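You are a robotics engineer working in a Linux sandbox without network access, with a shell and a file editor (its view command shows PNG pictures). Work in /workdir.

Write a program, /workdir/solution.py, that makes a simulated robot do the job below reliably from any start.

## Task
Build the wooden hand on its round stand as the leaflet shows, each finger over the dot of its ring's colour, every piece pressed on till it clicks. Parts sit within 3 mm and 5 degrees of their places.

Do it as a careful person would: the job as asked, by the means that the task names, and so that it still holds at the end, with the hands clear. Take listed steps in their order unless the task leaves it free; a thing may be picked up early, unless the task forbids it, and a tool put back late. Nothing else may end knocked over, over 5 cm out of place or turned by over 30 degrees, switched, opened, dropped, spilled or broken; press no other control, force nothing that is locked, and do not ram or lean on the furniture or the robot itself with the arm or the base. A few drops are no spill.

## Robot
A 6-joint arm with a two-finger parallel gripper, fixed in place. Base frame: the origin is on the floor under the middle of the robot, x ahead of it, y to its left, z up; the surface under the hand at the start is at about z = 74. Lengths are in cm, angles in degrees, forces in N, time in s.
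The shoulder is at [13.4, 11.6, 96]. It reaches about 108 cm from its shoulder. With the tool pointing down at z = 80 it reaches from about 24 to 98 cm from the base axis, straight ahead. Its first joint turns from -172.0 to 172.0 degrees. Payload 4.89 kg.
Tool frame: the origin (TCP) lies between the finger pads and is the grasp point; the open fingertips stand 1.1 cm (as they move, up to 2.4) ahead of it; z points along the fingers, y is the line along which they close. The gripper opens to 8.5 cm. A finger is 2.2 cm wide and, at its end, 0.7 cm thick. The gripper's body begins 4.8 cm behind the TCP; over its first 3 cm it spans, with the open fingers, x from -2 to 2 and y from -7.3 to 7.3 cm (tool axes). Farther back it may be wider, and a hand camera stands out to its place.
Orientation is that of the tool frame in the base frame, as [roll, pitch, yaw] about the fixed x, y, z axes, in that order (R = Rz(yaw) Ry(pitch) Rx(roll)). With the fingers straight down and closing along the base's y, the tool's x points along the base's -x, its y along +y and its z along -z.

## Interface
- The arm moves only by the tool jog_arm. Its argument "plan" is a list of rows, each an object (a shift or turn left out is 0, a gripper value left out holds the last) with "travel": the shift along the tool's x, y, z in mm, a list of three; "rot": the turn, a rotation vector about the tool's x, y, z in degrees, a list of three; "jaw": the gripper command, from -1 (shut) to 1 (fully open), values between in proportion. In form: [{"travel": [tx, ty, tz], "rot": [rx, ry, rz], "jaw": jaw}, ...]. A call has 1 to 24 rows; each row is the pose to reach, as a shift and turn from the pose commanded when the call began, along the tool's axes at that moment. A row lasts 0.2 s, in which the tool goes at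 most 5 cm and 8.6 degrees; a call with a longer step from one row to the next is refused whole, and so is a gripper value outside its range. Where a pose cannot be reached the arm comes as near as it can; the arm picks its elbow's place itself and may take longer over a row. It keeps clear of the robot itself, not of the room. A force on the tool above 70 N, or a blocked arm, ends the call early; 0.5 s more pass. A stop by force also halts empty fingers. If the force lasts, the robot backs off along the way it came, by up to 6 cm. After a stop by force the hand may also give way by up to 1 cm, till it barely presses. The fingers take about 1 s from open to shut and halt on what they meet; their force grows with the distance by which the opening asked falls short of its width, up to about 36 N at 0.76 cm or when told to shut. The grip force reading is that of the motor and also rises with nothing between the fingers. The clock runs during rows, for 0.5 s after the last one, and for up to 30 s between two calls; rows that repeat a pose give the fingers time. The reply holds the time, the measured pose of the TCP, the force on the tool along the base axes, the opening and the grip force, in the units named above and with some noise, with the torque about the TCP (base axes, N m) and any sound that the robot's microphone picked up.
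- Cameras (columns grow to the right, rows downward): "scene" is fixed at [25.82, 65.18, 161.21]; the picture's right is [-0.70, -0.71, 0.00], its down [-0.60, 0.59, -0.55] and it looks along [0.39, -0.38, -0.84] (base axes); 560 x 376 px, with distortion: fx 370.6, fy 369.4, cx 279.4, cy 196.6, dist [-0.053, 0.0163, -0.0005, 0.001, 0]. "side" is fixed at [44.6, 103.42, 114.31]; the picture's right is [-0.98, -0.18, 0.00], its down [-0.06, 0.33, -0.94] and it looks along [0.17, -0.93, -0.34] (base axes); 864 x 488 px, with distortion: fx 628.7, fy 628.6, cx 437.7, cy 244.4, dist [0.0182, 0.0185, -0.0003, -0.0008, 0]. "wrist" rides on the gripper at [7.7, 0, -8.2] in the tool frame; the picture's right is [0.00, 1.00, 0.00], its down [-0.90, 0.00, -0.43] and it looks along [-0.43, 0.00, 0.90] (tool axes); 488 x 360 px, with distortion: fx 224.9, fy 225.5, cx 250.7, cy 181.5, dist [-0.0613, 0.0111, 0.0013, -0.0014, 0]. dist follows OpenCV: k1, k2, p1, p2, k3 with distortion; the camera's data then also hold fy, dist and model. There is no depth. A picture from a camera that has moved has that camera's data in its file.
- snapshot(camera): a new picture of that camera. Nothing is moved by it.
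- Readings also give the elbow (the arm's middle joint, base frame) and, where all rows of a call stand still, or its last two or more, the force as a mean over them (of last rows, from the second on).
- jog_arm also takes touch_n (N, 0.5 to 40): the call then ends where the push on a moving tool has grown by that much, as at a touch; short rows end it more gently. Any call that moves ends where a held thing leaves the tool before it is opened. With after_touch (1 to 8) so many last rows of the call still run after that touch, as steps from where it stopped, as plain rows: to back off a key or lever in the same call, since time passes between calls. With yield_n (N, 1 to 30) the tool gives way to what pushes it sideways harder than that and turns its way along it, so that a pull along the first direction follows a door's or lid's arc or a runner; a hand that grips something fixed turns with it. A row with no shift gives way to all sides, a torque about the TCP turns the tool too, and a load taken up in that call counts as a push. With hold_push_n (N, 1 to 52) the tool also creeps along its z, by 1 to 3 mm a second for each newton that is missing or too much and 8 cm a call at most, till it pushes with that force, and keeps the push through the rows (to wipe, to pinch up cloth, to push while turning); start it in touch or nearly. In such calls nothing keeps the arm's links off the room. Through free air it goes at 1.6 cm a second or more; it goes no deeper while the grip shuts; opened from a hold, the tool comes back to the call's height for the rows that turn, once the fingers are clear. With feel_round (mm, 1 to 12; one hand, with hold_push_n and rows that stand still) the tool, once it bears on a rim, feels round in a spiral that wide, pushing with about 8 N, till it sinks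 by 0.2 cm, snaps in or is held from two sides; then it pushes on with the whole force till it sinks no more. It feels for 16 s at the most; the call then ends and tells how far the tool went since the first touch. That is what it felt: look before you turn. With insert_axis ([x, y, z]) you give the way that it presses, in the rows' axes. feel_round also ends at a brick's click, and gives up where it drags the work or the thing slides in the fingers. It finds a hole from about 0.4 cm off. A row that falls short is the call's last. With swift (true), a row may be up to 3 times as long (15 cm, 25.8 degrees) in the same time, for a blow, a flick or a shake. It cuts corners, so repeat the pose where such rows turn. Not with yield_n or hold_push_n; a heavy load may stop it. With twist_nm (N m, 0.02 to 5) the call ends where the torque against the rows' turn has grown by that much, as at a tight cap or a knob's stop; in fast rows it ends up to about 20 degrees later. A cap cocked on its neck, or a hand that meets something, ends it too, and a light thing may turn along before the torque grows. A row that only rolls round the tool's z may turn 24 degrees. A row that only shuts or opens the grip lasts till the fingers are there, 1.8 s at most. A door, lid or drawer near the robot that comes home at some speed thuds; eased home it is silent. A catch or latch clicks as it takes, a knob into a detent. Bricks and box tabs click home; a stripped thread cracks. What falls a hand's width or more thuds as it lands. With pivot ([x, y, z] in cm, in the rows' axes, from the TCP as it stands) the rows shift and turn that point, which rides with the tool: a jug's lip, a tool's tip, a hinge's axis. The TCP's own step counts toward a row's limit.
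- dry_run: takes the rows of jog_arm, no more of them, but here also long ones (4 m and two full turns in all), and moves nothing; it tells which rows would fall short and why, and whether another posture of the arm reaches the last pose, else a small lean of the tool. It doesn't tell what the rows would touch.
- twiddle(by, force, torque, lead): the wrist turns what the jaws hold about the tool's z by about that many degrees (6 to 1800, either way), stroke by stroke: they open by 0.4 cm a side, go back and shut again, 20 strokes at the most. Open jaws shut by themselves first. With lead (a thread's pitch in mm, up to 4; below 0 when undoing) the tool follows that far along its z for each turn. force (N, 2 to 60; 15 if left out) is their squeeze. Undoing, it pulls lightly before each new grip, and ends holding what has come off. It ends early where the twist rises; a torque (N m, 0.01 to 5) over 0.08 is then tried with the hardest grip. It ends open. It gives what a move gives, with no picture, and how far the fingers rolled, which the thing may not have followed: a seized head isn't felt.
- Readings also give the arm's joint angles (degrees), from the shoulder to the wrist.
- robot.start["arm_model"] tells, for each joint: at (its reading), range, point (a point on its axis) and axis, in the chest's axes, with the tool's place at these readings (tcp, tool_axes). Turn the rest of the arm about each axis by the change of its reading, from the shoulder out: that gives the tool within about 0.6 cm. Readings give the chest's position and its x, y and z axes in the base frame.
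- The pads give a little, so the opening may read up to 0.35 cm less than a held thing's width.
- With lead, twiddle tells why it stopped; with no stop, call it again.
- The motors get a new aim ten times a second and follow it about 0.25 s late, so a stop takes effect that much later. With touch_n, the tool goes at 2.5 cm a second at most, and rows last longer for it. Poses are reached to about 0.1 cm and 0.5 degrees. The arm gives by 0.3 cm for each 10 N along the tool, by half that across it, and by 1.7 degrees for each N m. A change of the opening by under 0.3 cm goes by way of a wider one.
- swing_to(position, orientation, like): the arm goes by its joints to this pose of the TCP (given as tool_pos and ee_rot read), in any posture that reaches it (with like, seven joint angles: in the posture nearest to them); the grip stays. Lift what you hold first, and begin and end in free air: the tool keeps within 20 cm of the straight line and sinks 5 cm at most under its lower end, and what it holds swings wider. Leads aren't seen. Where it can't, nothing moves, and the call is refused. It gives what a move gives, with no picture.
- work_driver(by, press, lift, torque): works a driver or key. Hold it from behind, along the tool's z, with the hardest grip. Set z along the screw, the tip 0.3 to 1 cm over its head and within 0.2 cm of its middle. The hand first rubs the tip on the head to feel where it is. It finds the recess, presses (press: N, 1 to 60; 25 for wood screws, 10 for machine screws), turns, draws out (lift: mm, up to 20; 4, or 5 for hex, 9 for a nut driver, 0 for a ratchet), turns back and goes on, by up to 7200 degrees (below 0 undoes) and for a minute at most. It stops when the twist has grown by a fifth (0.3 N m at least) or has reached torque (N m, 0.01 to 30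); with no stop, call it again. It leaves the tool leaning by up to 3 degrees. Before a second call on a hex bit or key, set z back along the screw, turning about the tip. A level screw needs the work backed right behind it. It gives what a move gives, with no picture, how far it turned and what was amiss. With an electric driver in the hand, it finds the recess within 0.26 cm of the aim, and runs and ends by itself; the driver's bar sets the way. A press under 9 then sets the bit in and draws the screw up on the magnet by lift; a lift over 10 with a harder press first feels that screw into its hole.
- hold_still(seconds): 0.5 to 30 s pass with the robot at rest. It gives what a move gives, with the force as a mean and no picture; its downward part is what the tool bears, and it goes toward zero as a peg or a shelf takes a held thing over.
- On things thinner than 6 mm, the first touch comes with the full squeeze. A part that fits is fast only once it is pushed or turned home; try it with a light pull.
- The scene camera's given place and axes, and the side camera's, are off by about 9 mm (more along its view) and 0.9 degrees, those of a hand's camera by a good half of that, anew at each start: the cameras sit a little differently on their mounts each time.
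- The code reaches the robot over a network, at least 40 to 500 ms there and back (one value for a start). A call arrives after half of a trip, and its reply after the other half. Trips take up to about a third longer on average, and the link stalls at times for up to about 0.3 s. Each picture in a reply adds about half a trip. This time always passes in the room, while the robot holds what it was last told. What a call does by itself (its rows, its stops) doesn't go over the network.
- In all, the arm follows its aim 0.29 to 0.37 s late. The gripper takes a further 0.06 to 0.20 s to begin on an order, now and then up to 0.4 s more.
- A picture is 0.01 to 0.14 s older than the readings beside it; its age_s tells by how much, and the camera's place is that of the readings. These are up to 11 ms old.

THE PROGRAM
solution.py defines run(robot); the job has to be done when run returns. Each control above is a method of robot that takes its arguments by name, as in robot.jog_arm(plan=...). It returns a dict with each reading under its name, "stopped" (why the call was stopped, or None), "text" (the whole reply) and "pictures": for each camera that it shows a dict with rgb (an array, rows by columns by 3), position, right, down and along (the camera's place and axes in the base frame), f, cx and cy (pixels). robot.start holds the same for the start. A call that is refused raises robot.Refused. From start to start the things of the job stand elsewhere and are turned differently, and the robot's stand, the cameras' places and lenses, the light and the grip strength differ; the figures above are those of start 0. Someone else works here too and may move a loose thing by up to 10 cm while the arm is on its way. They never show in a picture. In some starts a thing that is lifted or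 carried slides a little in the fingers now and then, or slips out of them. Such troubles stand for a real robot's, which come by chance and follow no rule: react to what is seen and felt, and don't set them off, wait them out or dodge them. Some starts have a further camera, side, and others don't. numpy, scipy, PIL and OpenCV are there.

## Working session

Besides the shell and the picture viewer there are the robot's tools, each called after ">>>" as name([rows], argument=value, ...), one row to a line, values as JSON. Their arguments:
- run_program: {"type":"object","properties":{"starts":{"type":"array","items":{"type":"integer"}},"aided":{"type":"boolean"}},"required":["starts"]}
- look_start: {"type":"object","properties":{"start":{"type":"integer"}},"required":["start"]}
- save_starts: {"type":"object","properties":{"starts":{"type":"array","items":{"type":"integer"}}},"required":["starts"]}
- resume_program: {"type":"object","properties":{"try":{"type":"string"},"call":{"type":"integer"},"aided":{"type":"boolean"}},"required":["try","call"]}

Start 0 reads:
clock: 0.0
tool_pos: [58.79, -17.75, 100.7]
ee_rot: [-180.0, 0.0, -180.0]
wrist_force: [-0.5, -0.8, 0.2]
torque: [0.0, 0.0, 0.03]
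finger_gap: 8.53
grasp_force: 0.1
joint angles: [-32.5, 9.6, 0.0, 99.8, 109.4, 90.0, -32.6]
elbow: [12.31, -3.27, 137.97]
chest position: [-0.0, -0.01, 96.0]
chest axes: [[1.0, 0.0004, 0.0], [-0.0004, 1.0, 0.0], [0.0, 0.0, 1.0]]
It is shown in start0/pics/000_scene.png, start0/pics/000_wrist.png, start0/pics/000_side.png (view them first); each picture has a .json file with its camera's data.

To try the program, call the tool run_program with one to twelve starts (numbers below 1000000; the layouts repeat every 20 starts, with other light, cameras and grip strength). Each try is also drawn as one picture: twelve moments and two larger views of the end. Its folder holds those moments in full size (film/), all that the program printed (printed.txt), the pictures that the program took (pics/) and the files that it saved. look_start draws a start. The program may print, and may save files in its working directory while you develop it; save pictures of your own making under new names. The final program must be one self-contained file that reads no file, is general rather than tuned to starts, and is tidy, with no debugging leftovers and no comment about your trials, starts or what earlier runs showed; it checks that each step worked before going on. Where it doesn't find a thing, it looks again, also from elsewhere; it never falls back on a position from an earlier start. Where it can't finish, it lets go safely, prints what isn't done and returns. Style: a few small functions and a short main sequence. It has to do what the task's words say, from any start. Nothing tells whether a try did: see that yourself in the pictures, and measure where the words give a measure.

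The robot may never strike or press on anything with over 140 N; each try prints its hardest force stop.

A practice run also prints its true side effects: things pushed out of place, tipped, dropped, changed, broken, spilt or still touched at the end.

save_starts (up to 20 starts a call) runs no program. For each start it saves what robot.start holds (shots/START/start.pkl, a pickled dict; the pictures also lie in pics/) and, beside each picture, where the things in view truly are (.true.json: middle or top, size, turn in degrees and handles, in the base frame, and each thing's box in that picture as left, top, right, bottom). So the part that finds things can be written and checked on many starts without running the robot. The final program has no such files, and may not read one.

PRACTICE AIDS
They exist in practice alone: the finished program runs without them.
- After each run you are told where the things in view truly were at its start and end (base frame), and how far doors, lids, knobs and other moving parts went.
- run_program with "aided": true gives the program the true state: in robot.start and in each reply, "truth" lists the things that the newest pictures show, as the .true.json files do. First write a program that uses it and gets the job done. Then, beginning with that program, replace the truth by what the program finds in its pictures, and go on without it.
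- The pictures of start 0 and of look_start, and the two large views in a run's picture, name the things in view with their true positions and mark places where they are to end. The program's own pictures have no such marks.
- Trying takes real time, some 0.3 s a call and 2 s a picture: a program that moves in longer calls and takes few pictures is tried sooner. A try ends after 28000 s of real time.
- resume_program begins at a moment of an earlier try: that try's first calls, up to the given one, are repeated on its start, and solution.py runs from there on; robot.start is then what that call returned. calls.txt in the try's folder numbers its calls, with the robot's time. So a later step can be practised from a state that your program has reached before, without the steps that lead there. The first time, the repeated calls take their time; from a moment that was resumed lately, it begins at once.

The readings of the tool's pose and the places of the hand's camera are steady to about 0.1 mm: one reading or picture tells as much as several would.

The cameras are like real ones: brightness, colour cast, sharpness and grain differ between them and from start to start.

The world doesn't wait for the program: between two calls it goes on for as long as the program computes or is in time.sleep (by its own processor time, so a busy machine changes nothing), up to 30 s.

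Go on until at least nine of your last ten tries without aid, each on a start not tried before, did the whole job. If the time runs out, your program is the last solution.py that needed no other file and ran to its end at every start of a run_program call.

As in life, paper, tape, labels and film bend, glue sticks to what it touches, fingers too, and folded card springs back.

```bash
cd /workdir; ls -laR . | head -50; cat start0/pics/*.json; nproc; free -g; python3 -V; pip list 2>/dev/null
```

```text
.:
total 16
drwxr-xr-x  4 agent agent 4096 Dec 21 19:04 .
drwxr-xr-x 22 root  root  4096 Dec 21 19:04 ..
drwxr-xr-x  2 agent agent 4096 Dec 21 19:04 pics
drwxr-xr-x  3 agent agent 4096 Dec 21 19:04 start0

./pics:
total 8
drwxr-xr-x 2 agent agent 4096 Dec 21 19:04 .
drwxr-xr-x 4 agent agent 4096 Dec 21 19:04 ..

./start0:
total 12
drwxr-xr-x 3 agent agent 4096 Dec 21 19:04 .
drwxr-xr-x 4 agent agent 4096 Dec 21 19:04 ..
drwxr-xr-x 2 agent agent 4096 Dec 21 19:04 pics

./start0/pics:
total 1008
drwxr-xr-x 2 agent agent   4096 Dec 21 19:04 .
drwxr-xr-x 3 agent agent   4096 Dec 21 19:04 ..
-rw-r--r-- 1 agent agent    273 Jan  1  1970 000_scene.json
-rw-r--r-- 1 agent agent 270882 Jan  1  1970 000_scene.png
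-rw-r--r-- 1 agent agent    273 Jan  1  1970 000_side.json
-rw-r--r-- 1 agent agent 527570 Jan  1  1970 000_side.png
-rw-r--r-- 1 agent agent    271 Jan  1  1970 000_wrist.json
-rw-r--r-- 1 agent agent 206095 Jan  1  1970 000_wrist.png
{"position": [25.82, 65.18, 161.21], "right": [-0.7015, -0.7127, 0.0], "down": [-0.5971, 0.5878, -0.5458], "along": [0.389, -0.3829, -0.8379], "f": 370.6, "cx": 279.4, "cy": 196.6, "fy": 369.4, "dist": [-0.053, 0.0163, -0.0005, 0.001, 0], "model": "radial", "age_s": 0.142}{"position": [44.6, 103.42, 114.31], "right": [-0.9844, -0.1761, 0.0], "down": [-0.059, 0.33, -0.9421], "along": [0.1659, -0.9274, -0.3352], "f": 628.7, "cx": 437.7, "cy": 244.4, "fy": 628.6, "dist": [0.0182, 0.0185, -0.0003, -0.0008, 0], "model": "radial", "age_s": 0.138}{"position": [51.08, -17.78, 108.91], "right": [0.0, 1.0, -0.0003], "down": [0.9033, 0.0001, 0.4289], "along": [0.4289, -0.0003, -0.9033], "f": 224.9, "cx": 250.7, "cy": 181.5, "fy": 225.5, "dist": [-0.0613, 0.0111, 0.0013, -0.0014, 0], "model": "radial", "age_s": 0.125}2
               total        used        free      shared  buff/cache   available
Mem:               3           0           3           0           0           3
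Swap:              0           0           0
Python 3.13.15
```

View /workdir/start0/pics/000_scene.png

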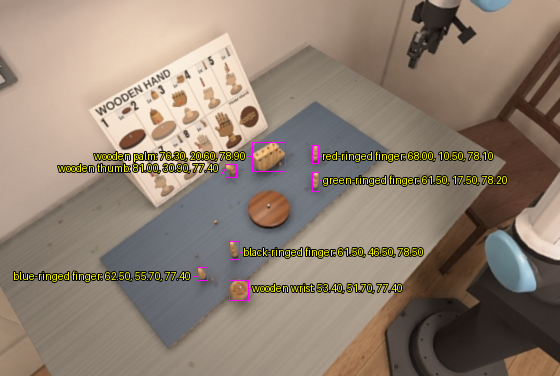

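View /workdir/start0/pics/000_wrist.png

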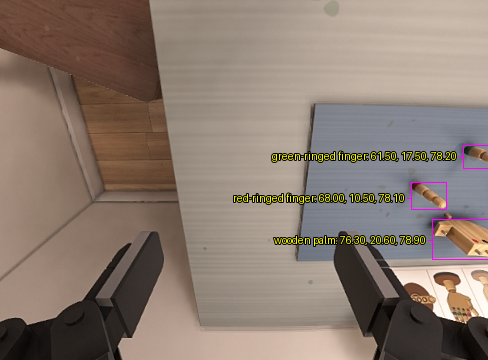

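View /workdir/start0/pics/000_side.png

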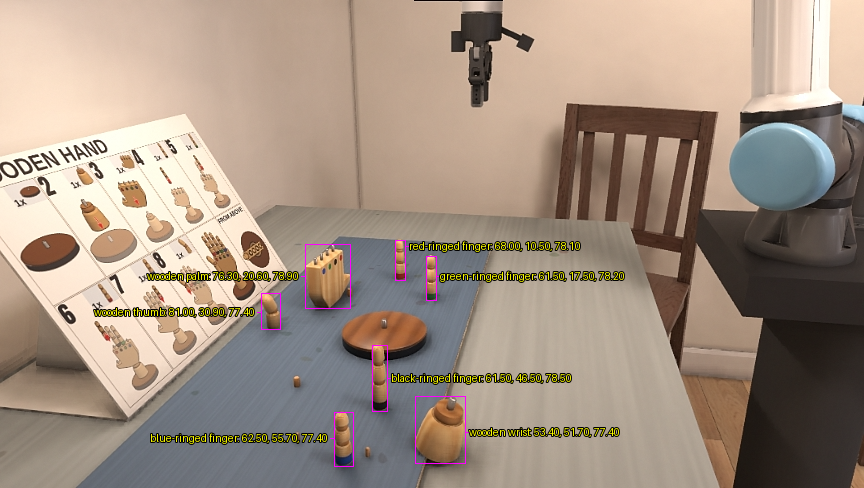

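>>> save_starts(starts=[0,1,2,3,4,5,6,7,8,9,10,11,12,13,14,15,16,17,18,19])

```text
shots/0: start.pkl, pics/000_scene.true.json, pics/000_wrist.true.json, pics/000_side.true.json
shots/1: start.pkl, pics/000_scene.true.json, pics/000_wrist.true.json, pics/000_side.true.json
shots/2: start.pkl, pics/000_scene.true.json, pics/000_wrist.true.json, pics/000_side.true.json
shots/3: start.pkl, pics/000_scene.true.json, pics/000_wrist.true.json, pics/000_side.true.json
shots/4: start.pkl, pics/000_scene.true.json, pics/000_wrist.true.json, pics/000_side.true.json
shots/5: start.pkl, pics/000_scene.true.json, pics/000_wrist.true.json, pics/000_side.true.json
shots/6: start.pkl, pics/000_scene.true.json, pics/000_wrist.true.json, pics/000_side.true.json
shots/7: start.pkl, pics/000_scene.true.json, pics/000_wrist.true.json, pics/000_side.true.json
shots/8: start.pkl, pics/000_scene.true.json, pics/000_wrist.true.json, pics/000_side.true.json
shots/9: start.pkl, pics/000_scene.true.json, pics/000_wrist.true.json, pics/000_side.true.json
shots/10: start.pkl, pics/000_scene.true.json, pics/000_wrist.true.json, pics/000_side.true.json
shots/11: start.pkl, pics/000_scene.true.json, pics/000_wrist.true.json, pics/000_side.true.json
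shots/12: start.pkl, pics/000_scene.true.json, pics/000_wrist.true.json, pics/000_side.true.json
shots/13: start.pkl, pics/000_scene.true.json, pics/000_wrist.true.json, pics/000_side.true.json
shots/14: start.pkl, pics/000_scene.true.json, pics/000_wrist.true.json, pics/000_side.true.json
shots/15: start.pkl, pics/000_scene.true.json, pics/000_wrist.true.json, pics/000_side.true.json
shots/16: start.pkl, pics/000_scene.true.json, pics/000_wrist.true.json, pics/000_side.true.json
shots/17: start.pkl, pics/000_scene.true.json, pics/000_wrist.true.json, pics/000_side.true.json
shots/18: start.pkl, pics/000_scene.true.json, pics/000_wrist.true.json, pics/000_side.true.json
shots/19: start.pkl, pics/000_scene.true.json, pics/000_wrist.true.json, pics/000_side.true.json
```

```bash
cd /workdir; ls -R shots | head -40; python3 -c "
import numpy, scipy, cv2, PIL; print(numpy.__version__, scipy.__version__, cv2.__version__, PIL.__version__)"; python3 -c "import matplotlib"; python3 -c "import sklearn"; python3 -c "import torch"; python3 -c "import numba"; which gcc cc g++
```

```text
shots:
0
1
10
11
12
13
14
15
16
17
18
19
2
3
4
5
6
7
8
9

shots/0:
pics
start.pkl

shots/0/pics:
000_scene.json
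000_scene.png
000_scene.true.json
000_side.json
000_side.png
000_side.true.json
000_wrist.json
000_wrist.png
000_wrist.true.json

shots/1:
pics
start.pkl
2.3.5 1.16.1 4.12.0 12.3.0Traceback (most recent call last):
  File "<string>", line 1, in <module>
    import matplotlib
ModuleNotFoundError: No module named 'matplotlib'
Traceback (most recent call last):
  File "<string>", line 1, in <module>
    import sklearn
ModuleNotFoundError: No module named 'sklearn'
Traceback (most recent call last):
  File "<string>", line 1, in <module>
    import torch
ModuleNotFoundError: No module named 'torch'
Traceback (most recent call last):
  File "<string>", line 1, in <module>
    import numba
ModuleNotFoundError: No module named 'numba'
which: no gcc in (/usr/local/sbin:/usr/local/bin:/usr/sbin:/usr/bin:/sbin:/bin)
which: no cc in (/usr/local/sbin:/usr/local/bin:/usr/sbin:/usr/bin:/sbin:/bin)
which: no g++ in (/usr/local/sbin:/usr/local/bin:/usr/sbin:/usr/bin:/sbin:/bin)
```

```bash
cd /workdir; cat shots/0/pics/000_scene.true.json; echo; python3 -c "
import pickle
s=pickle.load(open('shots/0/start.pkl','rb'))
for k,v in s.items():
    if k=='pictures':
        for c,p in v.items(): print(c,{a:(b.shape if hasattr(b,'shape') and a=='rgb' else b) for a,b in p.items()})
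    else: print(k,repr(v))
"
```

```text
{"time_s": 0.0, "things": [{"name": "wooden wrist", "centre": [53.4, 51.7, 77.4], "size": [4.5, 4.5, 5.9], "yaw": 52.0, "tilt": 15, "foot_top_z": [73.7, 81.1], "box": [229, 280, 248, 300]}, {"name": "wooden palm", "centre": [76.3, 20.6, 78.9], "size": [9.9, 2.4, 8.2], "yaw": 84.0, "tilt": 0, "foot_top_z": [74.8, 83.0], "box": [252, 142, 285, 171]}, {"name": "black-ringed finger", "centre": [61.5, 46.5, 78.5], "size": [1.6, 1.6, 7.5], "yaw": -90.0, "tilt": 0, "foot_top_z": [74.8, 82.3], "box": [229, 241, 239, 259]}, {"name": "green-ringed finger", "centre": [61.5, 17.5, 78.2], "size": [1.6, 1.6, 6.9], "yaw": -90.0, "tilt": 0, "foot_top_z": [74.8, 81.7], "box": [312, 172, 319, 191]}, {"name": "red-ringed finger", "centre": [68.0, 10.5, 78.1], "size": [1.6, 1.6, 6.6], "yaw": -90.0, "tilt": 0, "foot_top_z": [74.8, 81.4], "box": [312, 145, 318, 163]}, {"name": "blue-ringed finger", "centre": [62.5, 55.7, 77.4], "size": [1.6, 1.6, 5.3], "yaw": -41.0, "tilt": 0, "foot_top_z": [74.8, 80.1], "box": [197, 267, 207, 280]}, {"name": "wooden thumb", "centre": [81.0, 30.9, 77.4], "size": [2.7, 1.8, 5.3], "yaw": -96.0, "tilt": 0, "foot_top_z": [74.8, 80.1], "box": [225, 164, 236, 177]}]}
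stopped None
text 'clock: 0.0\ntool_pos: [58.79, -17.75, 100.7]\nee_rot: [-180.0, 0.0, -180.0]\nwrist_force: [-0.5, -0.8, 0.2]\ntorque: [0.0, 0.0, 0.03]\nfinger_gap: 8.53\ngrasp_force: 0.1\njoint angles: [-32.5, 9.6, 0.0, 99.8, 109.4, 90.0, -32.6]\nelbow: [12.31, -3.27, 137.97]\nchest position: [-0.0, -0.01, 96.0]\nchest axes: [[1.0, 0.0004, 0.0], [-0.0004, 1.0, 0.0], [0.0, 0.0, 1.0]]'
clock 0.0
tool_pos [58.79, -17.75, 100.7]
ee_rot [-180.0, 0.0, -180.0]
wrist_force [-0.5, -0.8, 0.2]
torque [0.0, 0.0, 0.03]
finger_gap 8.53
grasp_force 0.1
joint angles [-32.5, 9.6, 0.0, 99.8, 109.4, 90.0, -32.6]
elbow [12.31, -3.27, 137.97]
chest position [-0.0, -0.01, 96.0]
chest axes [[1.0, 0.0004, 0.0], [-0.0004, 1.0, 0.0], [0.0, 0.0, 1.0]]
scene {'position': array([ 25.82,  65.18, 161.21]), 'right': array([-0.7015, -0.7127,  0.    ]), 'down': array([-0.5971,  0.5878, -0.5458]), 'along': array([ 0.389 , -0.3829, -0.8379]), 'f': 370.6, 'cx': 279.4, 'cy': 196.6, 'fy': 369.4, 'dist': array([-0.053 ,  0.0163, -0.0005,  0.001 ,  0.    ]), 'model': 'radial', 'age_s': 0.142, 'rgb': (376, 560, 3)}
wrist {'position': array([ 51.08, -17.78, 108.91]), 'right': array([ 0.e+00,  1.e+00, -3.e-04]), 'down': array([9.033e-01, 1.000e-04, 4.289e-01]), 'along': array([ 4.289e-01, -3.000e-04, -9.033e-01]), 'f': 224.9, 'cx': 250.7, 'cy': 181.5, 'fy': 225.5, 'dist': array([-0.0613,  0.0111,  0.0013, -0.0014,  0.    ]), 'model': 'radial', 'age_s': 0.125, 'rgb': (360, 488, 3)}
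side {'position': array([ 44.6 , 103.42, 114.31]), 'right': array([-0.9844, -0.1761,  0.    ]), 'down': array([-0.059 ,  0.33  , -0.9421]), 'along': array([ 0.1659, -0.9274, -0.3352]), 'f': 628.7, 'cx': 437.7, 'cy': 244.4, 'fy': 628.6, 'dist': array([ 0.0182,  0.0185, -0.0003, -0.0008,  0.    ]), 'model': 'radial', 'age_s': 0.138, 'rgb': (488, 864, 3)}
arm_model {'at': [-32.53, 9.59, 0.0, 99.76, 109.35, 90.0, -32.55], 'range': [[-170.0, 170.0], [-95.0, 112.0], [0.0, 0.0], [2.0, 164.0], [-66.0, 273.0], [-170.0, 170.0], [-175.0, 175.0]], 'point': [[6.0, 0.0, 0.0], [13.42, 11.63, 0.0], [13.42, 11.63, 0.0], [12.35, -3.22, 41.91], [43.53, -23.11, 28.92], [50.36, -12.4, 28.92], [58.79, -17.78, 18.92]], 'axis': [[0.0, 0.0, 1.0], [0.5378, 0.8431, 0.0], [0.0, 0.0, 0.0], [0.5378, 0.8431, 0.0], [-0.5378, -0.8431, 0.0], [-0.8431, 0.5378, 0.0], [0.0, 0.0, -1.0]], 'slides': [False, False, False, False, False, False, False], 'tcp': [58.79, -17.78, 4.71], 'tool_axes': [[-1.0, -0.0004, 0.0], [-0.0004, 1.0, 0.0], [0.0, 0.0, -1.0]]}
```

```bash
cd /workdir; mkdir -p v; python3 -c "
import cv2,numpy as np
im=cv2.imread('shots/0/pics/000_side.png')
cv2.imwrite('v/a.png',cv2.resize(im[100:488,0:500],None,fx=3,fy=3,interpolation=cv2.INTER_CUBIC))
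im=cv2.imread('shots/0/pics/000_scene.png')
cv2.imwrite('v/b.png',cv2.resize(im[20:330,70:380],None,fx=4,fy=4,interpolation=cv2.INTER_CUBIC))
"
```

```text
(no output)
```

View /workdir/v/a.png

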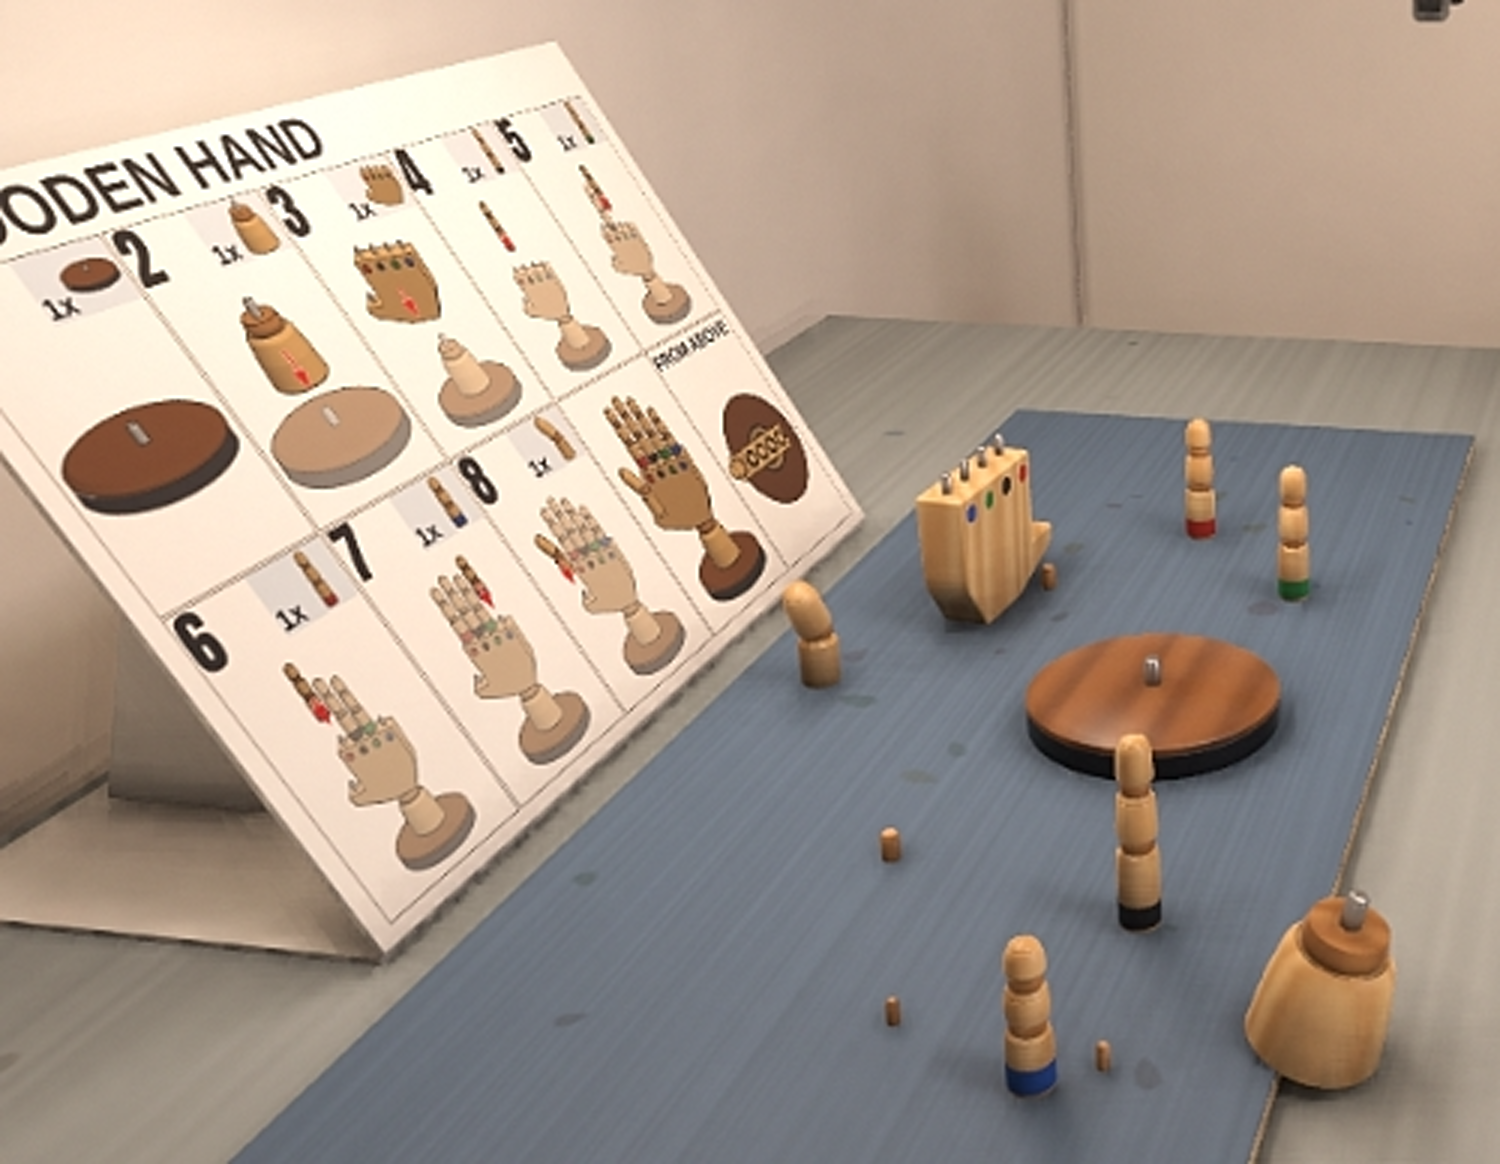

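View /workdir/v/b.png

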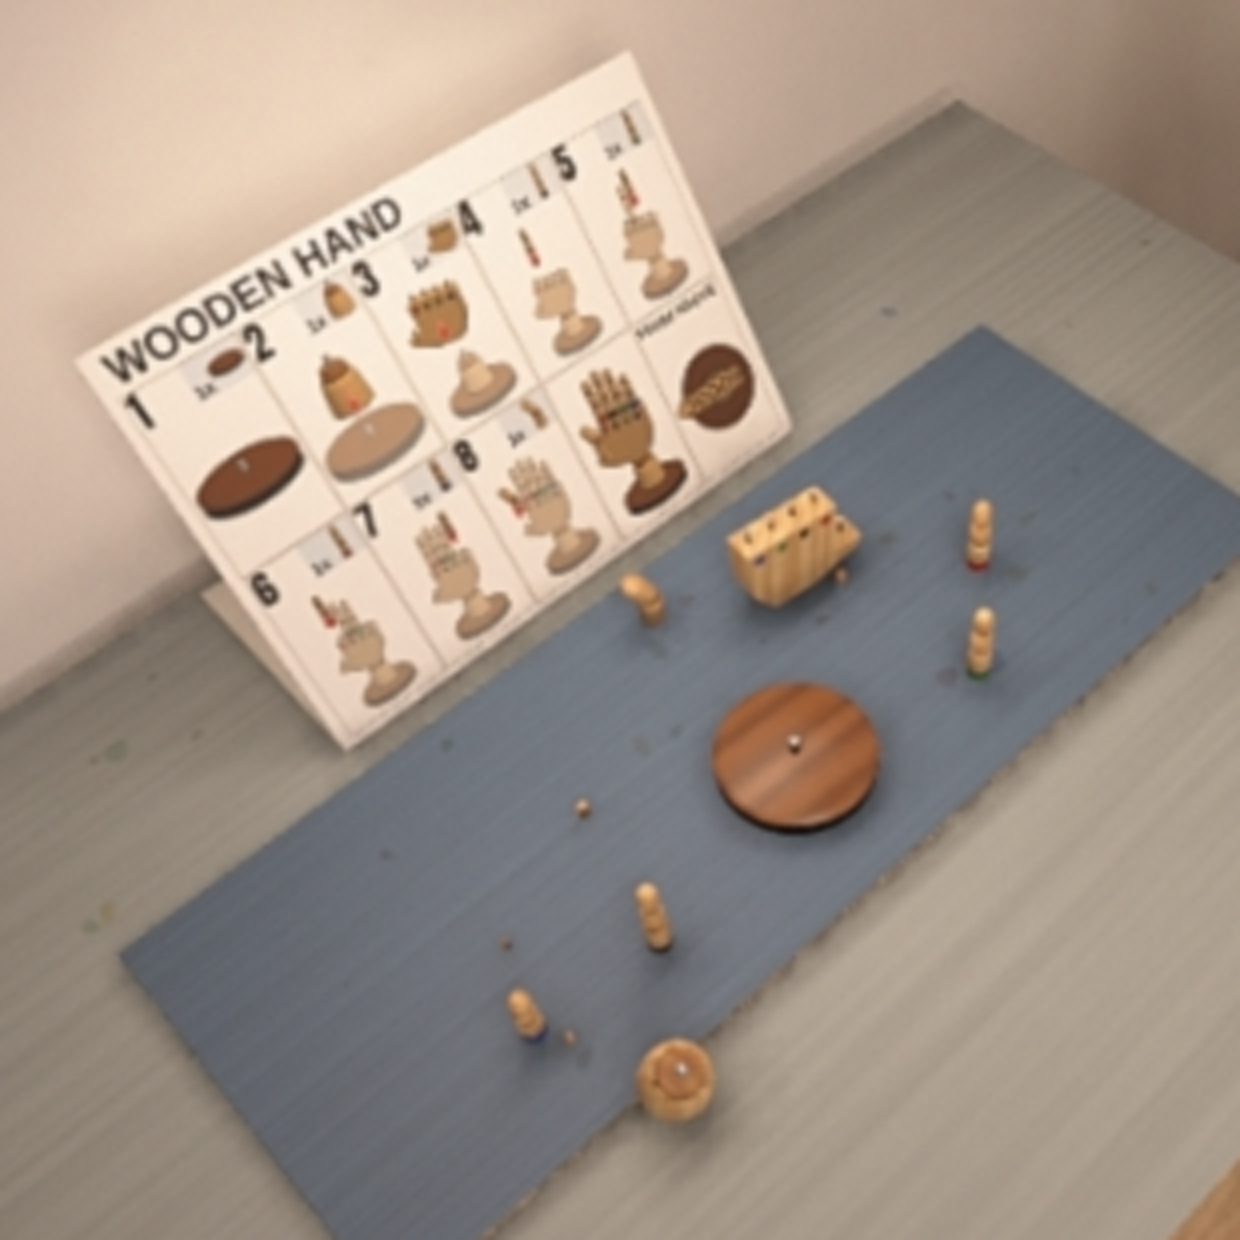

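```bash
cd /workdir; python3 -c "
import json,pickle
for s in range(20):
    st=pickle.load(open(f'shots/{s}/start.pkl','rb'))
    print('START',s,st['tool_pos'],st['ee_rot'],list(st['pictures']),st['chest position'], st['arm_model']['point'][1])
    seen={}
    for c in ['scene','side','wrist']:
        try:
            for t in json.load(open(f'shots/{s}/pics/000_{c}.true.json'))['things']: seen[t['name']]=t
        except Exception as e: print(e)
    for t in seen.values(): print('   ',t['name'],t['centre'],t['size'],t['yaw'],t['tilt'],t['foot_top_z'], {k:v for k,v in t.items() if k not in ('name','centre','size','yaw','tilt','foot_top_z','box')} or '')
"
python3 -c "
import cv2,numpy as np
for k in range(4):
    ims=[cv2.imread(f'/workdir/shots/{s}/pics/000_scene.png') for s in range(k*6,min(20,k*6+6))]
    ims=[cv2.resize(i,(700,470)) for i in ims]
    while len(ims)<6: ims.append(np.zeros_like(ims[0]))
    cv2.imwrite(f'/workdir/v/m{k}.png',np.vstack([np.hstack(ims[i:i+2]) for i in (0,2,4)]))
"
```

```text
START 0 [58.79, -17.75, 100.7] [-180.0, 0.0, -180.0] ['scene', 'wrist', 'side'] [-0.0, -0.01, 96.0] [13.42, 11.63, 0.0]
    wooden wrist [53.4, 51.7, 77.4] [4.5, 4.5, 5.9] 52.0 15 [73.7, 81.1] 
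    wooden palm [76.3, 20.6, 78.9] [9.9, 2.4, 8.2] 84.0 0 [74.8, 83.0] 
    black-ringed finger [61.5, 46.5, 78.5] [1.6, 1.6, 7.5] -90.0 0 [74.8, 82.3] 
    green-ringed finger [61.5, 17.5, 78.2] [1.6, 1.6, 6.9] -90.0 0 [74.8, 81.7] 
    red-ringed finger [68.0, 10.5, 78.1] [1.6, 1.6, 6.6] -90.0 0 [74.8, 81.4] 
    blue-ringed finger [62.5, 55.7, 77.4] [1.6, 1.6, 5.3] -41.0 0 [74.8, 80.1] 
    wooden thumb [81.0, 30.9, 77.4] [2.7, 1.8, 5.3] -96.0 0 [74.8, 80.1] 
START 1 [62.25, 15.85, 106.95] [-180.0, 0.0, 180.0] ['scene', 'wrist', 'side'] [0.0, -0.01, 96.01] [5.41, 13.79, 0.0]
    wooden wrist [74.5, 58.7, 77.7] [4.5, 4.5, 5.9] 135.0 0 [74.8, 80.7] 
    wooden palm [77.9, 35.3, 78.9] [9.9, 2.4, 8.2] -128.0 0 [74.8, 83.0] 
    black-ringed finger [61.5, 56.5, 78.5] [1.6, 1.6, 7.5] -90.0 0 [74.8, 82.3] 
    green-ringed finger [61.5, 27.5, 78.2] [1.6, 1.6, 6.9] -90.0 0 [74.8, 81.7] 
    red-ringed finger [68.0, 20.5, 78.1] [1.6, 1.6, 6.6] -90.0 0 [74.8, 81.4] 
    blue-ringed finger [73.0, 43.1, 77.4] [1.6, 1.6, 5.3] -87.0 0 [74.8, 80.1] 
    wooden thumb [81.4, 50.4, 77.4] [2.7, 1.8, 5.3] -103.0 0 [74.8, 80.1] 
    round hand stand [65.0, 41.5, 76.3] [11.0, 11.0, 3.0] -90.0 0 [74.8, 77.8] 
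    wooden hand drawing board [70.0, 41.5, 74.9] [80.0, 30.0, 1.9] -90.0 0 [74.0, 75.9] 
START 2 [44.76, 37.24, 107.67] [-180.0, 0.0, -180.0] ['scene', 'wrist', 'side'] [-0.01, 0.01, 95.98] [-0.78, 12.02, 0.0]
    wooden wrist [79.4, 35.6, 77.7] [4.5, 4.5, 5.9] -73.0 0 [74.8, 80.7] 
    wooden palm [51.0, 25.5, 78.1] [9.9, 2.4, 8.2] 68.0 0 [74.0, 82.2] 
    black-ringed finger [61.5, 51.5, 78.5] [1.6, 1.6, 7.5] -90.0 0 [74.8, 82.3] 
    green-ringed finger [61.5, 22.5, 78.2] [1.6, 1.6, 6.9] -90.0 0 [74.8, 81.7] 
    red-ringed finger [68.0, 15.5, 78.1] [1.6, 1.6, 6.6] -90.0 0 [74.8, 81.4] 
    blue-ringed finger [70.7, 47.8, 77.4] [1.6, 1.6, 5.3] -126.0 0 [74.8, 80.1] 
    wooden thumb [73.6, 35.0, 77.4] [2.7, 1.8, 5.3] 176.0 0 [74.8, 80.1] 
    round hand stand [65.0, 36.5, 76.3] [11.0, 11.0, 3.0] -90.0 0 [74.8, 77.8] 
    wooden hand drawing board [70.0, 36.5, 74.9] [80.0, 30.0, 1.9] -90.0 0 [74.0, 75.9] 
START 3 [37.37, 25.43, 107.94] [-180.0, 0.0, -180.0] ['scene', 'wrist', 'side'] [0.01, 0.02, 95.99] [1.36, 13.0, 0.0]
    wooden wrist [60.0, 24.9, 76.9] [4.5, 4.5, 5.9] -24.0 0 [74.0, 79.9] 
    wooden palm [60.6, -3.6, 78.1] [9.9, 2.4, 8.2] 0.0 0 [74.0, 82.2] 
    black-ringed finger [71.5, 26.5, 78.5] [1.6, 1.6, 7.5] -90.0 0 [74.8, 82.3] 
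    green-ringed finger [71.5, -2.5, 78.2] [1.6, 1.6, 6.9] -90.0 0 [74.8, 81.7] 
    red-ringed finger [78.0, -9.5, 78.1] [1.6, 1.6, 6.6] -90.0 0 [74.8, 81.4] 
    blue-ringed finger [68.7, 41.9, 77.4] [1.6, 1.6, 5.3] -103.0 0 [74.8, 80.1] 
    wooden thumb [59.0, 12.7, 76.6] [2.7, 1.8, 5.3] 29.0 0 [74.0, 79.3] 
START 4 [37.78, 43.45, 104.97] [180.0, 0.0, -180.0] ['scene', 'wrist', 'side'] [0.0, 0.0, 96.01] [-2.76, 10.67, 0.0]
    wooden wrist [60.4, 62.1, 77.7] [4.5, 4.5, 5.9] 121.0 0 [74.8, 80.7] 
    wooden palm [44.9, 24.0, 78.1] [9.9, 2.4, 8.2] 107.0 0 [74.0, 82.2] 
    black-ringed finger [56.5, 46.5, 78.5] [1.6, 1.6, 7.5] -90.0 0 [74.8, 82.3] 
    green-ringed finger [56.5, 17.5, 78.2] [1.6, 1.6, 6.9] -90.0 0 [74.8, 81.7] 
    red-ringed finger [63.0, 10.5, 78.1] [1.6, 1.6, 6.6] -90.0 0 [74.8, 81.4] 
    blue-ringed finger [73.0, 51.7, 77.4] [1.6, 1.6, 5.3] 146.0 0 [74.8, 80.1] 
    wooden thumb [47.0, 56.2, 74.8] [2.7, 1.8, 5.3] -71.0 90 [73.8, 75.9] 
    round hand stand [60.0, 31.5, 76.3] [11.0, 11.0, 3.0] -90.0 0 [74.8, 77.8] 
    wooden hand drawing board [65.0, 31.5, 74.9] [80.0, 30.0, 1.9] -90.0 0 [74.0, 75.9] 
START 5 [30.33, 54.89, 100.21] [180.0, 0.0, -179.9] ['scene', 'wrist', 'side'] [-0.0, 0.01, 95.98] [-5.05, 8.27, 0.0]
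    wooden wrist [64.7, 50.1, 77.7] [4.5, 4.5, 5.9] -144.0 0 [74.8, 80.7] 
    wooden palm [57.4, 44.2, 78.9] [9.9, 2.4, 8.2] -109.0 0 [74.8, 83.0] 
    black-ringed finger [51.5, 46.5, 78.5] [1.6, 1.6, 7.5] -90.0 0 [74.8, 82.3] 
    green-ringed finger [51.5, 17.5, 78.2] [1.6, 1.6, 6.9] -90.0 0 [74.8, 81.7] 
    red-ringed finger [58.0, 10.5, 78.1] [1.6, 1.6, 6.6] -90.0 0 [74.8, 81.4] 
    blue-ringed finger [47.2, 39.3, 77.4] [1.6, 1.6, 5.3] -142.0 0 [74.8, 80.1] 
    wooden thumb [66.0, 43.3, 77.4] [2.7, 1.8, 5.3] 13.0 0 [74.8, 80.1] 
    round hand stand [55.0, 31.5, 76.3] [11.0, 11.0, 3.0] -90.0 0 [74.8, 77.8] 
START 6 [59.56, -2.15, 106.79] [-180.0, 0.0, -180.0] ['scene', 'wrist', 'side'] [-0.0, -0.0, 95.98] [9.98, 13.21, 0.0]
    wooden wrist [47.5, 33.1, 76.9] [4.5, 4.5, 5.9] -159.0 0 [74.0, 79.9] 
    wooden palm [80.1, 32.1, 78.9] [9.9, 2.4, 8.2] -38.0 0 [74.8, 83.0] 
    black-ringed finger [61.5, 46.5, 78.5] [1.6, 1.6, 7.5] -90.0 0 [74.8, 82.3] 
    green-ringed finger [61.5, 17.5, 78.2] [1.6, 1.6, 6.9] -90.0 0 [74.8, 81.7] 
    red-ringed finger [68.0, 10.5, 78.1] [1.6, 1.6, 6.6] -90.0 0 [74.8, 81.4] 
    blue-ringed finger [42.8, 45.5, 76.6] [1.6, 1.6, 5.3] 102.0 0 [74.0, 79.3] 
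    wooden thumb [61.6, 42.6, 77.4] [2.7, 1.8, 5.3] -145.0 0 [74.8, 80.1] 
START 7 [51.91, 21.09, 103.59] [180.0, 0.0, 180.0] ['scene', 'wrist', 'side'] [-0.0, 0.0, 96.0] [3.77, 13.62, 0.0]
    wooden wrist [51.8, 56.3, 77.7] [4.5, 4.5, 5.9] -22.0 0 [74.8, 80.7] 
    wooden palm [72.3, 33.8, 78.9] [9.9, 2.4, 8.2] 81.0 0 [74.8, 83.0] 
    black-ringed finger [51.5, 41.5, 78.5] [1.6, 1.6, 7.5] -90.0 0 [74.8, 82.3] 
    green-ringed finger [51.5, 12.5, 78.2] [1.6, 1.6, 6.9] -90.0 0 [74.8, 81.7] 
    red-ringed finger [58.0, 5.5, 78.1] [1.6, 1.6, 6.6] -90.0 0 [74.8, 81.4] 
    blue-ringed finger [59.0, 53.6, 77.4] [1.6, 1.6, 5.3] -41.0 0 [74.8, 80.1] 
    wooden thumb [64.7, 50.4, 77.4] [2.7, 1.8, 5.3] -100.0 0 [74.8, 80.1] 
    round hand stand [55.0, 26.5, 76.3] [11.0, 11.0, 3.0] -90.0 0 [74.8, 77.8] 
    wooden hand drawing board [60.0, 26.5, 74.9] [80.0, 30.0, 1.9] -90.0 0 [74.0, 75.9] 
    wooden hand leaflet [87.5, 27.0, 87.3] [42.0, 19.3, 26.5] -89.0 0 [74.0, 100.5] 
START 8 [36.97, 34.15, 100.38] [-180.0, 0.0, 180.0] ['scene', 'wrist', 'side'] [-0.01, -0.0, 96.01] [-1.08, 11.84, 0.0]
    wooden wrist [82.9, 29.8, 77.7] [4.5, 4.5, 5.9] 128.0 0 [74.8, 80.7] 
    wooden palm [68.5, 17.4, 78.9] [9.9, 2.4, 8.2] 41.0 0 [74.8, 83.0] 
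    black-ringed finger [61.5, 46.5, 78.5] [1.6, 1.6, 7.5] -90.0 0 [74.8, 82.3] 
    green-ringed finger [61.5, 17.5, 78.2] [1.6, 1.6, 6.9] -90.0 0 [74.8, 81.7] 
    red-ringed finger [68.0, 10.5, 78.1] [1.6, 1.6, 6.6] -90.0 0 [74.8, 81.4] 
    blue-ringed finger [71.9, 60.6, 77.4] [1.6, 1.6, 5.3] 89.0 0 [74.8, 80.1] 
    wooden thumb [78.7, 52.7, 77.4] [2.7, 1.8, 5.3] 13.0 0 [74.8, 80.1] 
    round hand stand [65.0, 31.5, 76.3] [11.0, 11.0, 3.0] -90.0 0 [74.8, 77.8] 
    wooden hand drawing board [70.0, 31.5, 74.9] [80.0, 30.0, 1.9] -90.0 0 [74.0, 75.9] 
START 9 [51.45, 22.23, 99.91] [-180.0, 0.0, -180.0] ['scene', 'wrist', 'side'] [0.01, -0.01, 96.0] [3.44, 13.56, 0.0]
    wooden wrist [64.0, 66.2, 77.7] [4.5, 4.5, 5.9] -85.0 0 [74.8, 80.7] 
    wooden palm [49.4, 12.7, 78.9] [9.9, 2.4, 8.2] -82.0 0 [74.8, 83.0] 
    black-ringed finger [51.5, 51.5, 78.5] [1.6, 1.6, 7.5] -90.0 0 [74.8, 82.3] 
    green-ringed finger [51.5, 22.5, 78.2] [1.6, 1.6, 6.9] -90.0 0 [74.8, 81.7] 
    red-ringed finger [58.0, 15.5, 78.1] [1.6, 1.6, 6.6] -90.0 0 [74.8, 81.4] 
    blue-ringed finger [69.7, 51.3, 77.4] [1.6, 1.6, 5.3] 68.0 0 [74.8, 80.1] 
    wooden thumb [66.1, 38.9, 77.4] [2.7, 1.8, 5.3] -83.0 0 [74.8, 80.1] 
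    round hand stand [55.0, 36.5, 76.3] [11.0, 11.0, 3.0] -90.0 0 [74.8, 77.8] 
    wooden hand drawing board [60.0, 36.5, 74.9] [80.0, 30.0, 1.9] -90.0 0 [74.0, 75.9] 
    wooden hand leaflet [87.8, 34.4, 87.3] [42.0, 19.3, 26.5] -89.0 0 [74.0, 100.5] 
START 10 [56.02, 1.92, 104.89] [-180.0, 0.0, -180.0] ['scene', 'wrist', 'side'] [-0.0, 0.01, 96.0] [9.18, 13.43, 0.0]
    wooden wrist [61.2, 55.6, 77.7] [4.5, 4.5, 5.9] -140.0 0 [74.8, 80.7] 
    wooden palm [83.4, 50.1, 78.9] [9.9, 2.4, 8.2] -161.0 0 [74.8, 83.0] 
    black-ringed finger [66.5, 46.5, 78.5] [1.6, 1.6, 7.5] -90.0 0 [74.8, 82.3] 
    green-ringed finger [66.5, 17.5, 78.2] [1.6, 1.6, 6.9] -90.0 0 [74.8, 81.7] 
    red-ringed finger [73.0, 10.5, 78.1] [1.6, 1.6, 6.6] -90.0 0 [74.8, 81.4] 
    blue-ringed finger [62.0, 61.2, 77.4] [1.6, 1.6, 5.3] -82.0 0 [74.8, 80.1] 
    wooden thumb [85.7, 35.7, 77.4] [2.7, 1.8, 5.3] -109.0 0 [74.8, 80.1] 
    round hand stand [70.0, 31.5, 76.3] [11.0, 11.0, 3.0] -90.0 0 [74.8, 77.8] 
START 11 [61.66, 18.96, 107.62] [180.0, 0.0, 180.0] ['scene', 'wrist', 'side'] [0.0, -0.02, 96.01] [4.65, 13.73, 0.0]
    wooden wrist [72.2, 39.1, 77.7] [4.5, 4.5, 5.9] 88.0 0 [74.8, 80.7] 
    wooden palm [67.6, 54.0, 78.9] [9.9, 2.4, 8.2] 95.0 0 [74.8, 83.0] 
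    black-ringed finger [51.5, 51.5, 78.5] [1.6, 1.6, 7.5] -90.0 0 [74.8, 82.3] 
    green-ringed finger [51.5, 22.5, 78.2] [1.6, 1.6, 6.9] -90.0 0 [74.8, 81.7] 
    red-ringed finger [58.0, 15.5, 78.1] [1.6, 1.6, 6.6] -90.0 0 [74.8, 81.4] 
    blue-ringed finger [39.0, 48.1, 76.6] [1.6, 1.6, 5.3] 98.0 0 [74.0, 79.3] 
    wooden thumb [69.5, 33.3, 77.4] [2.7, 1.8, 5.3] -36.0 0 [74.8, 80.1] 
    round hand stand [55.0, 36.5, 76.3] [11.0, 11.0, 3.0] -90.0 0 [74.8, 77.8] 
    wooden hand drawing board [60.0, 36.5, 74.9] [80.0, 30.0, 1.9] -90.0 0 [74.0, 75.9] 
    wooden hand leaflet [87.6, 37.3, 87.3] [42.0, 19.3, 26.5] -92.0 0 [74.0, 100.5] 
START 12 [53.7, 15.97, 100.36] [179.8, 0.0, -179.9] ['scene', 'wrist', 'side'] [-0.01, 0.0, 96.0] [5.29, 13.78, 0.0]
    wooden wrist [43.2, 33.9, 76.9] [4.5, 4.5, 5.9] 113.0 0 [74.0, 79.9] 
    wooden palm [54.5, 4.8, 78.9] [9.9, 2.4, 8.2] 4.0 0 [74.8, 83.0] 
    black-ringed finger [56.5, 46.5, 78.5] [1.6, 1.6, 7.5] -90.0 0 [74.8, 82.3] 
    green-ringed finger [56.5, 17.5, 78.2] [1.6, 1.6, 6.9] -90.0 0 [74.8, 81.7] 
    red-ringed finger [63.0, 10.5, 78.1] [1.6, 1.6, 6.6] -90.0 0 [74.8, 81.4] 
    blue-ringed finger [54.5, 41.9, 77.4] [1.6, 1.6, 5.3] 103.0 0 [74.8, 80.1] 
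    wooden thumb [70.5, 43.7, 77.4] [2.7, 1.8, 5.3] -33.0 0 [74.8, 80.1] 
    round hand stand [60.0, 31.5, 76.3] [11.0, 11.0, 3.0] -90.0 0 [74.8, 77.8] 
    wooden hand drawing board [65.0, 31.5, 74.9] [80.0, 30.0, 1.9] -90.0 0 [74.0, 75.9] 
START 13 [54.95, 10.97, 100.99] [-180.0, 0.0, -180.0] ['scene', 'wrist', 'side'] [-0.0, 0.0, 96.02] [6.69, 13.78, 0.0]
    wooden wrist [74.7, 57.0, 77.7] [4.5, 4.5, 5.9] -99.0 0 [74.8, 80.7] 
    wooden palm [49.4, 22.6, 78.1] [9.9, 2.4, 8.2] 32.0 0 [74.0, 82.2] 
    black-ringed finger [61.5, 51.5, 78.5] [1.6, 1.6, 7.5] -90.0 0 [74.8, 82.3] 
    green-ringed finger [61.5, 22.5, 78.2] [1.6, 1.6, 6.9] -90.0 0 [74.8, 81.7] 
    red-ringed finger [68.0, 15.5, 78.1] [1.6, 1.6, 6.6] -90.0 0 [74.8, 81.4] 
    blue-ringed finger [50.2, 44.0, 76.6] [1.6, 1.6, 5.3] -105.0 0 [74.0, 79.3] 
    wooden thumb [74.1, 65.8, 77.4] [2.7, 1.8, 5.3] 31.0 0 [74.8, 80.1] 
    round hand stand [65.0, 36.5, 76.3] [11.0, 11.0, 3.0] -90.0 0 [74.8, 77.8] 
    wooden hand drawing board [70.0, 36.5, 74.9] [80.0, 30.0, 1.9] -90.0 0 [74.0, 75.9] 
START 14 [56.03, 28.94, 105.32] [-180.0, 0.0, -180.0] ['scene', 'wrist', 'side'] [0.01, -0.0, 96.01] [2.05, 13.22, 0.0]
    wooden wrist [69.9, 47.2, 77.7] [4.5, 4.5, 5.9] -134.0 0 [74.8, 80.7] 
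    wooden palm [70.8, 31.5, 78.9] [9.9, 2.4, 8.2] -24.0 0 [74.8, 83.0] 
    black-ringed finger [51.5, 46.5, 78.5] [1.6, 1.6, 7.5] -90.0 0 [74.8, 82.3] 
    green-ringed finger [51.5, 17.5, 78.2] [1.6, 1.6, 6.9] -90.0 0 [74.8, 81.7] 
    red-ringed finger [58.0, 10.5, 78.1] [1.6, 1.6, 6.6] -90.0 0 [74.8, 81.4] 
    blue-ringed finger [54.9, 23.3, 77.4] [1.6, 1.6, 5.3] 92.0 0 [74.8, 80.1] 
    wooden thumb [46.6, 60.4, 77.4] [2.7, 1.8, 5.3] -6.0 0 [74.8, 80.1] 
    round hand stand [55.0, 31.5, 76.3] [11.0, 11.0, 3.0] -90.0 0 [74.8, 77.8] 
    wooden hand drawing board [60.0, 31.5, 74.9] [80.0, 30.0, 1.9] -90.0 0 [74.0, 75.9] 
    wooden hand leaflet [87.3, 31.8, 87.3] [42.0, 19.3, 26.5] -91.0 0 [74.0, 100.5] 
START 15 [29.03, 45.99, 105.16] [180.0, 0.0, 180.0] ['scene', 'wrist', 'side'] [-0.0, 0.01, 96.0] [-4.3, 9.18, 0.0]
    wooden wrist [54.8, 52.1, 76.9] [4.5, 4.5, 5.9] 178.0 0 [74.0, 79.9] 
    wooden palm [80.5, 34.6, 78.9] [9.9, 2.4, 8.2] -86.0 0 [74.8, 83.0] 
    black-ringed finger [66.5, 51.5, 78.5] [1.6, 1.6, 7.5] -90.0 0 [74.8, 82.3] 
    green-ringed finger [66.5, 22.5, 78.2] [1.6, 1.6, 6.9] -90.0 0 [74.8, 81.7] 
    red-ringed finger [73.0, 15.5, 78.1] [1.6, 1.6, 6.6] -90.0 0 [74.8, 81.4] 
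    blue-ringed finger [58.5, 35.1, 76.6] [1.6, 1.6, 5.3] 41.0 0 [74.0, 79.3] 
    wooden thumb [45.2, 50.7, 76.6] [2.7, 1.8, 5.3] -9.0 0 [74.0, 79.3] 
START 16 [30.24, 42.66, 108.74] [-180.0, 0.0, -180.0] ['scene', 'wrist', 'side'] [-0.0, 0.02, 96.01] [-3.68, 9.84, 0.0]
    wooden wrist [44.7, 43.6, 76.9] [4.5, 4.5, 5.9] 166.0 0 [74.0, 79.9] 
    wooden palm [73.2, 21.2, 78.9] [9.9, 2.4, 8.2] 126.0 0 [74.8, 83.0] 
    black-ringed finger [56.5, 51.5, 78.5] [1.6, 1.6, 7.5] -90.0 0 [74.8, 82.3] 
    green-ringed finger [56.5, 22.5, 78.2] [1.6, 1.6, 6.9] -90.0 0 [74.8, 81.7] 
    red-ringed finger [63.0, 15.5, 78.1] [1.6, 1.6, 6.6] -90.0 0 [74.8, 81.4] 
    blue-ringed finger [42.0, 38.2, 76.6] [1.6, 1.6, 5.3] 145.0 0 [74.0, 79.3] 
    wooden thumb [66.3, 58.9, 77.4] [2.7, 1.8, 5.3] -171.0 0 [74.8, 80.1] 
    round hand stand [60.0, 36.5, 76.3] [11.0, 11.0, 3.0] -90.0 0 [74.8, 77.8] 
START 17 [15.36, 45.6, 106.93] [180.0, 0.0, 180.0] ['scene', 'wrist', 'side'] [-0.0, -0.0, 95.99] [-6.15, 6.55, 0.0]
    wooden wrist [67.1, 52.1, 77.7] [4.5, 4.5, 5.9] -132.0 0 [74.8, 80.7] 
    wooden palm [39.5, 26.9, 78.1] [9.9, 2.4, 8.2] -79.0 0 [74.0, 82.2] 
    black-ringed finger [51.5, 51.5, 78.5] [1.6, 1.6, 7.5] -90.0 0 [74.8, 82.3] 
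    green-ringed finger [51.5, 22.5, 78.2] [1.6, 1.6, 6.9] -90.0 0 [74.8, 81.7] 
    red-ringed finger [58.0, 15.5, 78.1] [1.6, 1.6, 6.6] -90.0 0 [74.8, 81.4] 
    blue-ringed finger [45.8, 52.6, 77.4] [1.6, 1.6, 5.3] -50.0 0 [74.8, 80.1] 
    wooden thumb [59.7, 47.0, 77.4] [2.7, 1.8, 5.3] 41.0 0 [74.8, 80.1] 
START 18 [52.43, 28.09, 104.7] [-180.0, 0.1, -180.0] ['scene', 'wrist', 'side'] [-0.01, -0.01, 96.01] [1.99, 13.21, 0.0]
    wooden wrist [74.9, 46.8, 77.7] [4.5, 4.5, 5.9] -56.0 0 [74.8, 80.7] 
    wooden palm [79.8, 36.6, 78.9] [9.9, 2.4, 8.2] -178.0 0 [74.8, 83.0] 
    black-ringed finger [61.5, 51.5, 78.5] [1.6, 1.6, 7.5] -90.0 0 [74.8, 82.3] 
    green-ringed finger [61.5, 22.5, 78.2] [1.6, 1.6, 6.9] -90.0 0 [74.8, 81.7] 
    red-ringed finger [68.0, 15.5, 78.1] [1.6, 1.6, 6.6] -90.0 0 [74.8, 81.4] 
    blue-ringed finger [56.1, 41.5, 77.4] [1.6, 1.6, 5.3] 111.0 0 [74.8, 80.1] 
    wooden thumb [68.9, 62.8, 77.4] [2.7, 1.8, 5.3] 78.0 0 [74.8, 80.1] 
    round hand stand [65.0, 36.5, 76.3] [11.0, 11.0, 3.0] -90.0 0 [74.8, 77.8] 
    wooden hand drawing board [70.0, 36.5, 74.9] [80.0, 30.0, 1.9] -90.0 0 [74.0, 75.9] 
START 19 [48.22, 29.06, 104.03] [180.0, 0.0, 180.0] ['scene', 'wrist', 'side'] [0.0, -0.01, 96.0] [1.42, 13.02, 0.0]
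    wooden wrist [37.5, 30.0, 76.9] [4.5, 4.5, 5.9] 78.0 0 [74.0, 79.9] 
    wooden palm [66.8, 27.0, 78.9] [9.9, 2.4, 8.2] 34.0 0 [74.8, 83.0] 
    black-ringed finger [51.5, 46.5, 78.5] [1.6, 1.6, 7.5] -90.0 0 [74.8, 82.3] 
    green-ringed finger [51.5, 17.5, 78.2] [1.6, 1.6, 6.9] -90.0 0 [74.8, 81.7] 
    red-ringed finger [58.0, 10.5, 78.1] [1.6, 1.6, 6.6] -90.0 0 [74.8, 81.4] 
    blue-ringed finger [66.9, 53.1, 77.4] [1.6, 1.6, 5.3] -9.0 0 [74.8, 80.1] 
    wooden thumb [45.0, 37.5, 77.4] [2.7, 1.8, 5.3] 26.0 0 [74.8, 80.1] 
    round hand stand [55.0, 31.5, 76.3] [11.0, 11.0, 3.0] -90.0 0 [74.8, 77.8] 
    wooden hand drawing board [60.0, 31.5, 74.9] [80.0, 30.0, 1.9] -90.0 0 [74.0, 75.9] 
    wooden hand leaflet [86.5, 30.5, 87.3] [42.0, 19.3, 26.5] -90.0 0 [74.0, 100.5] 
```

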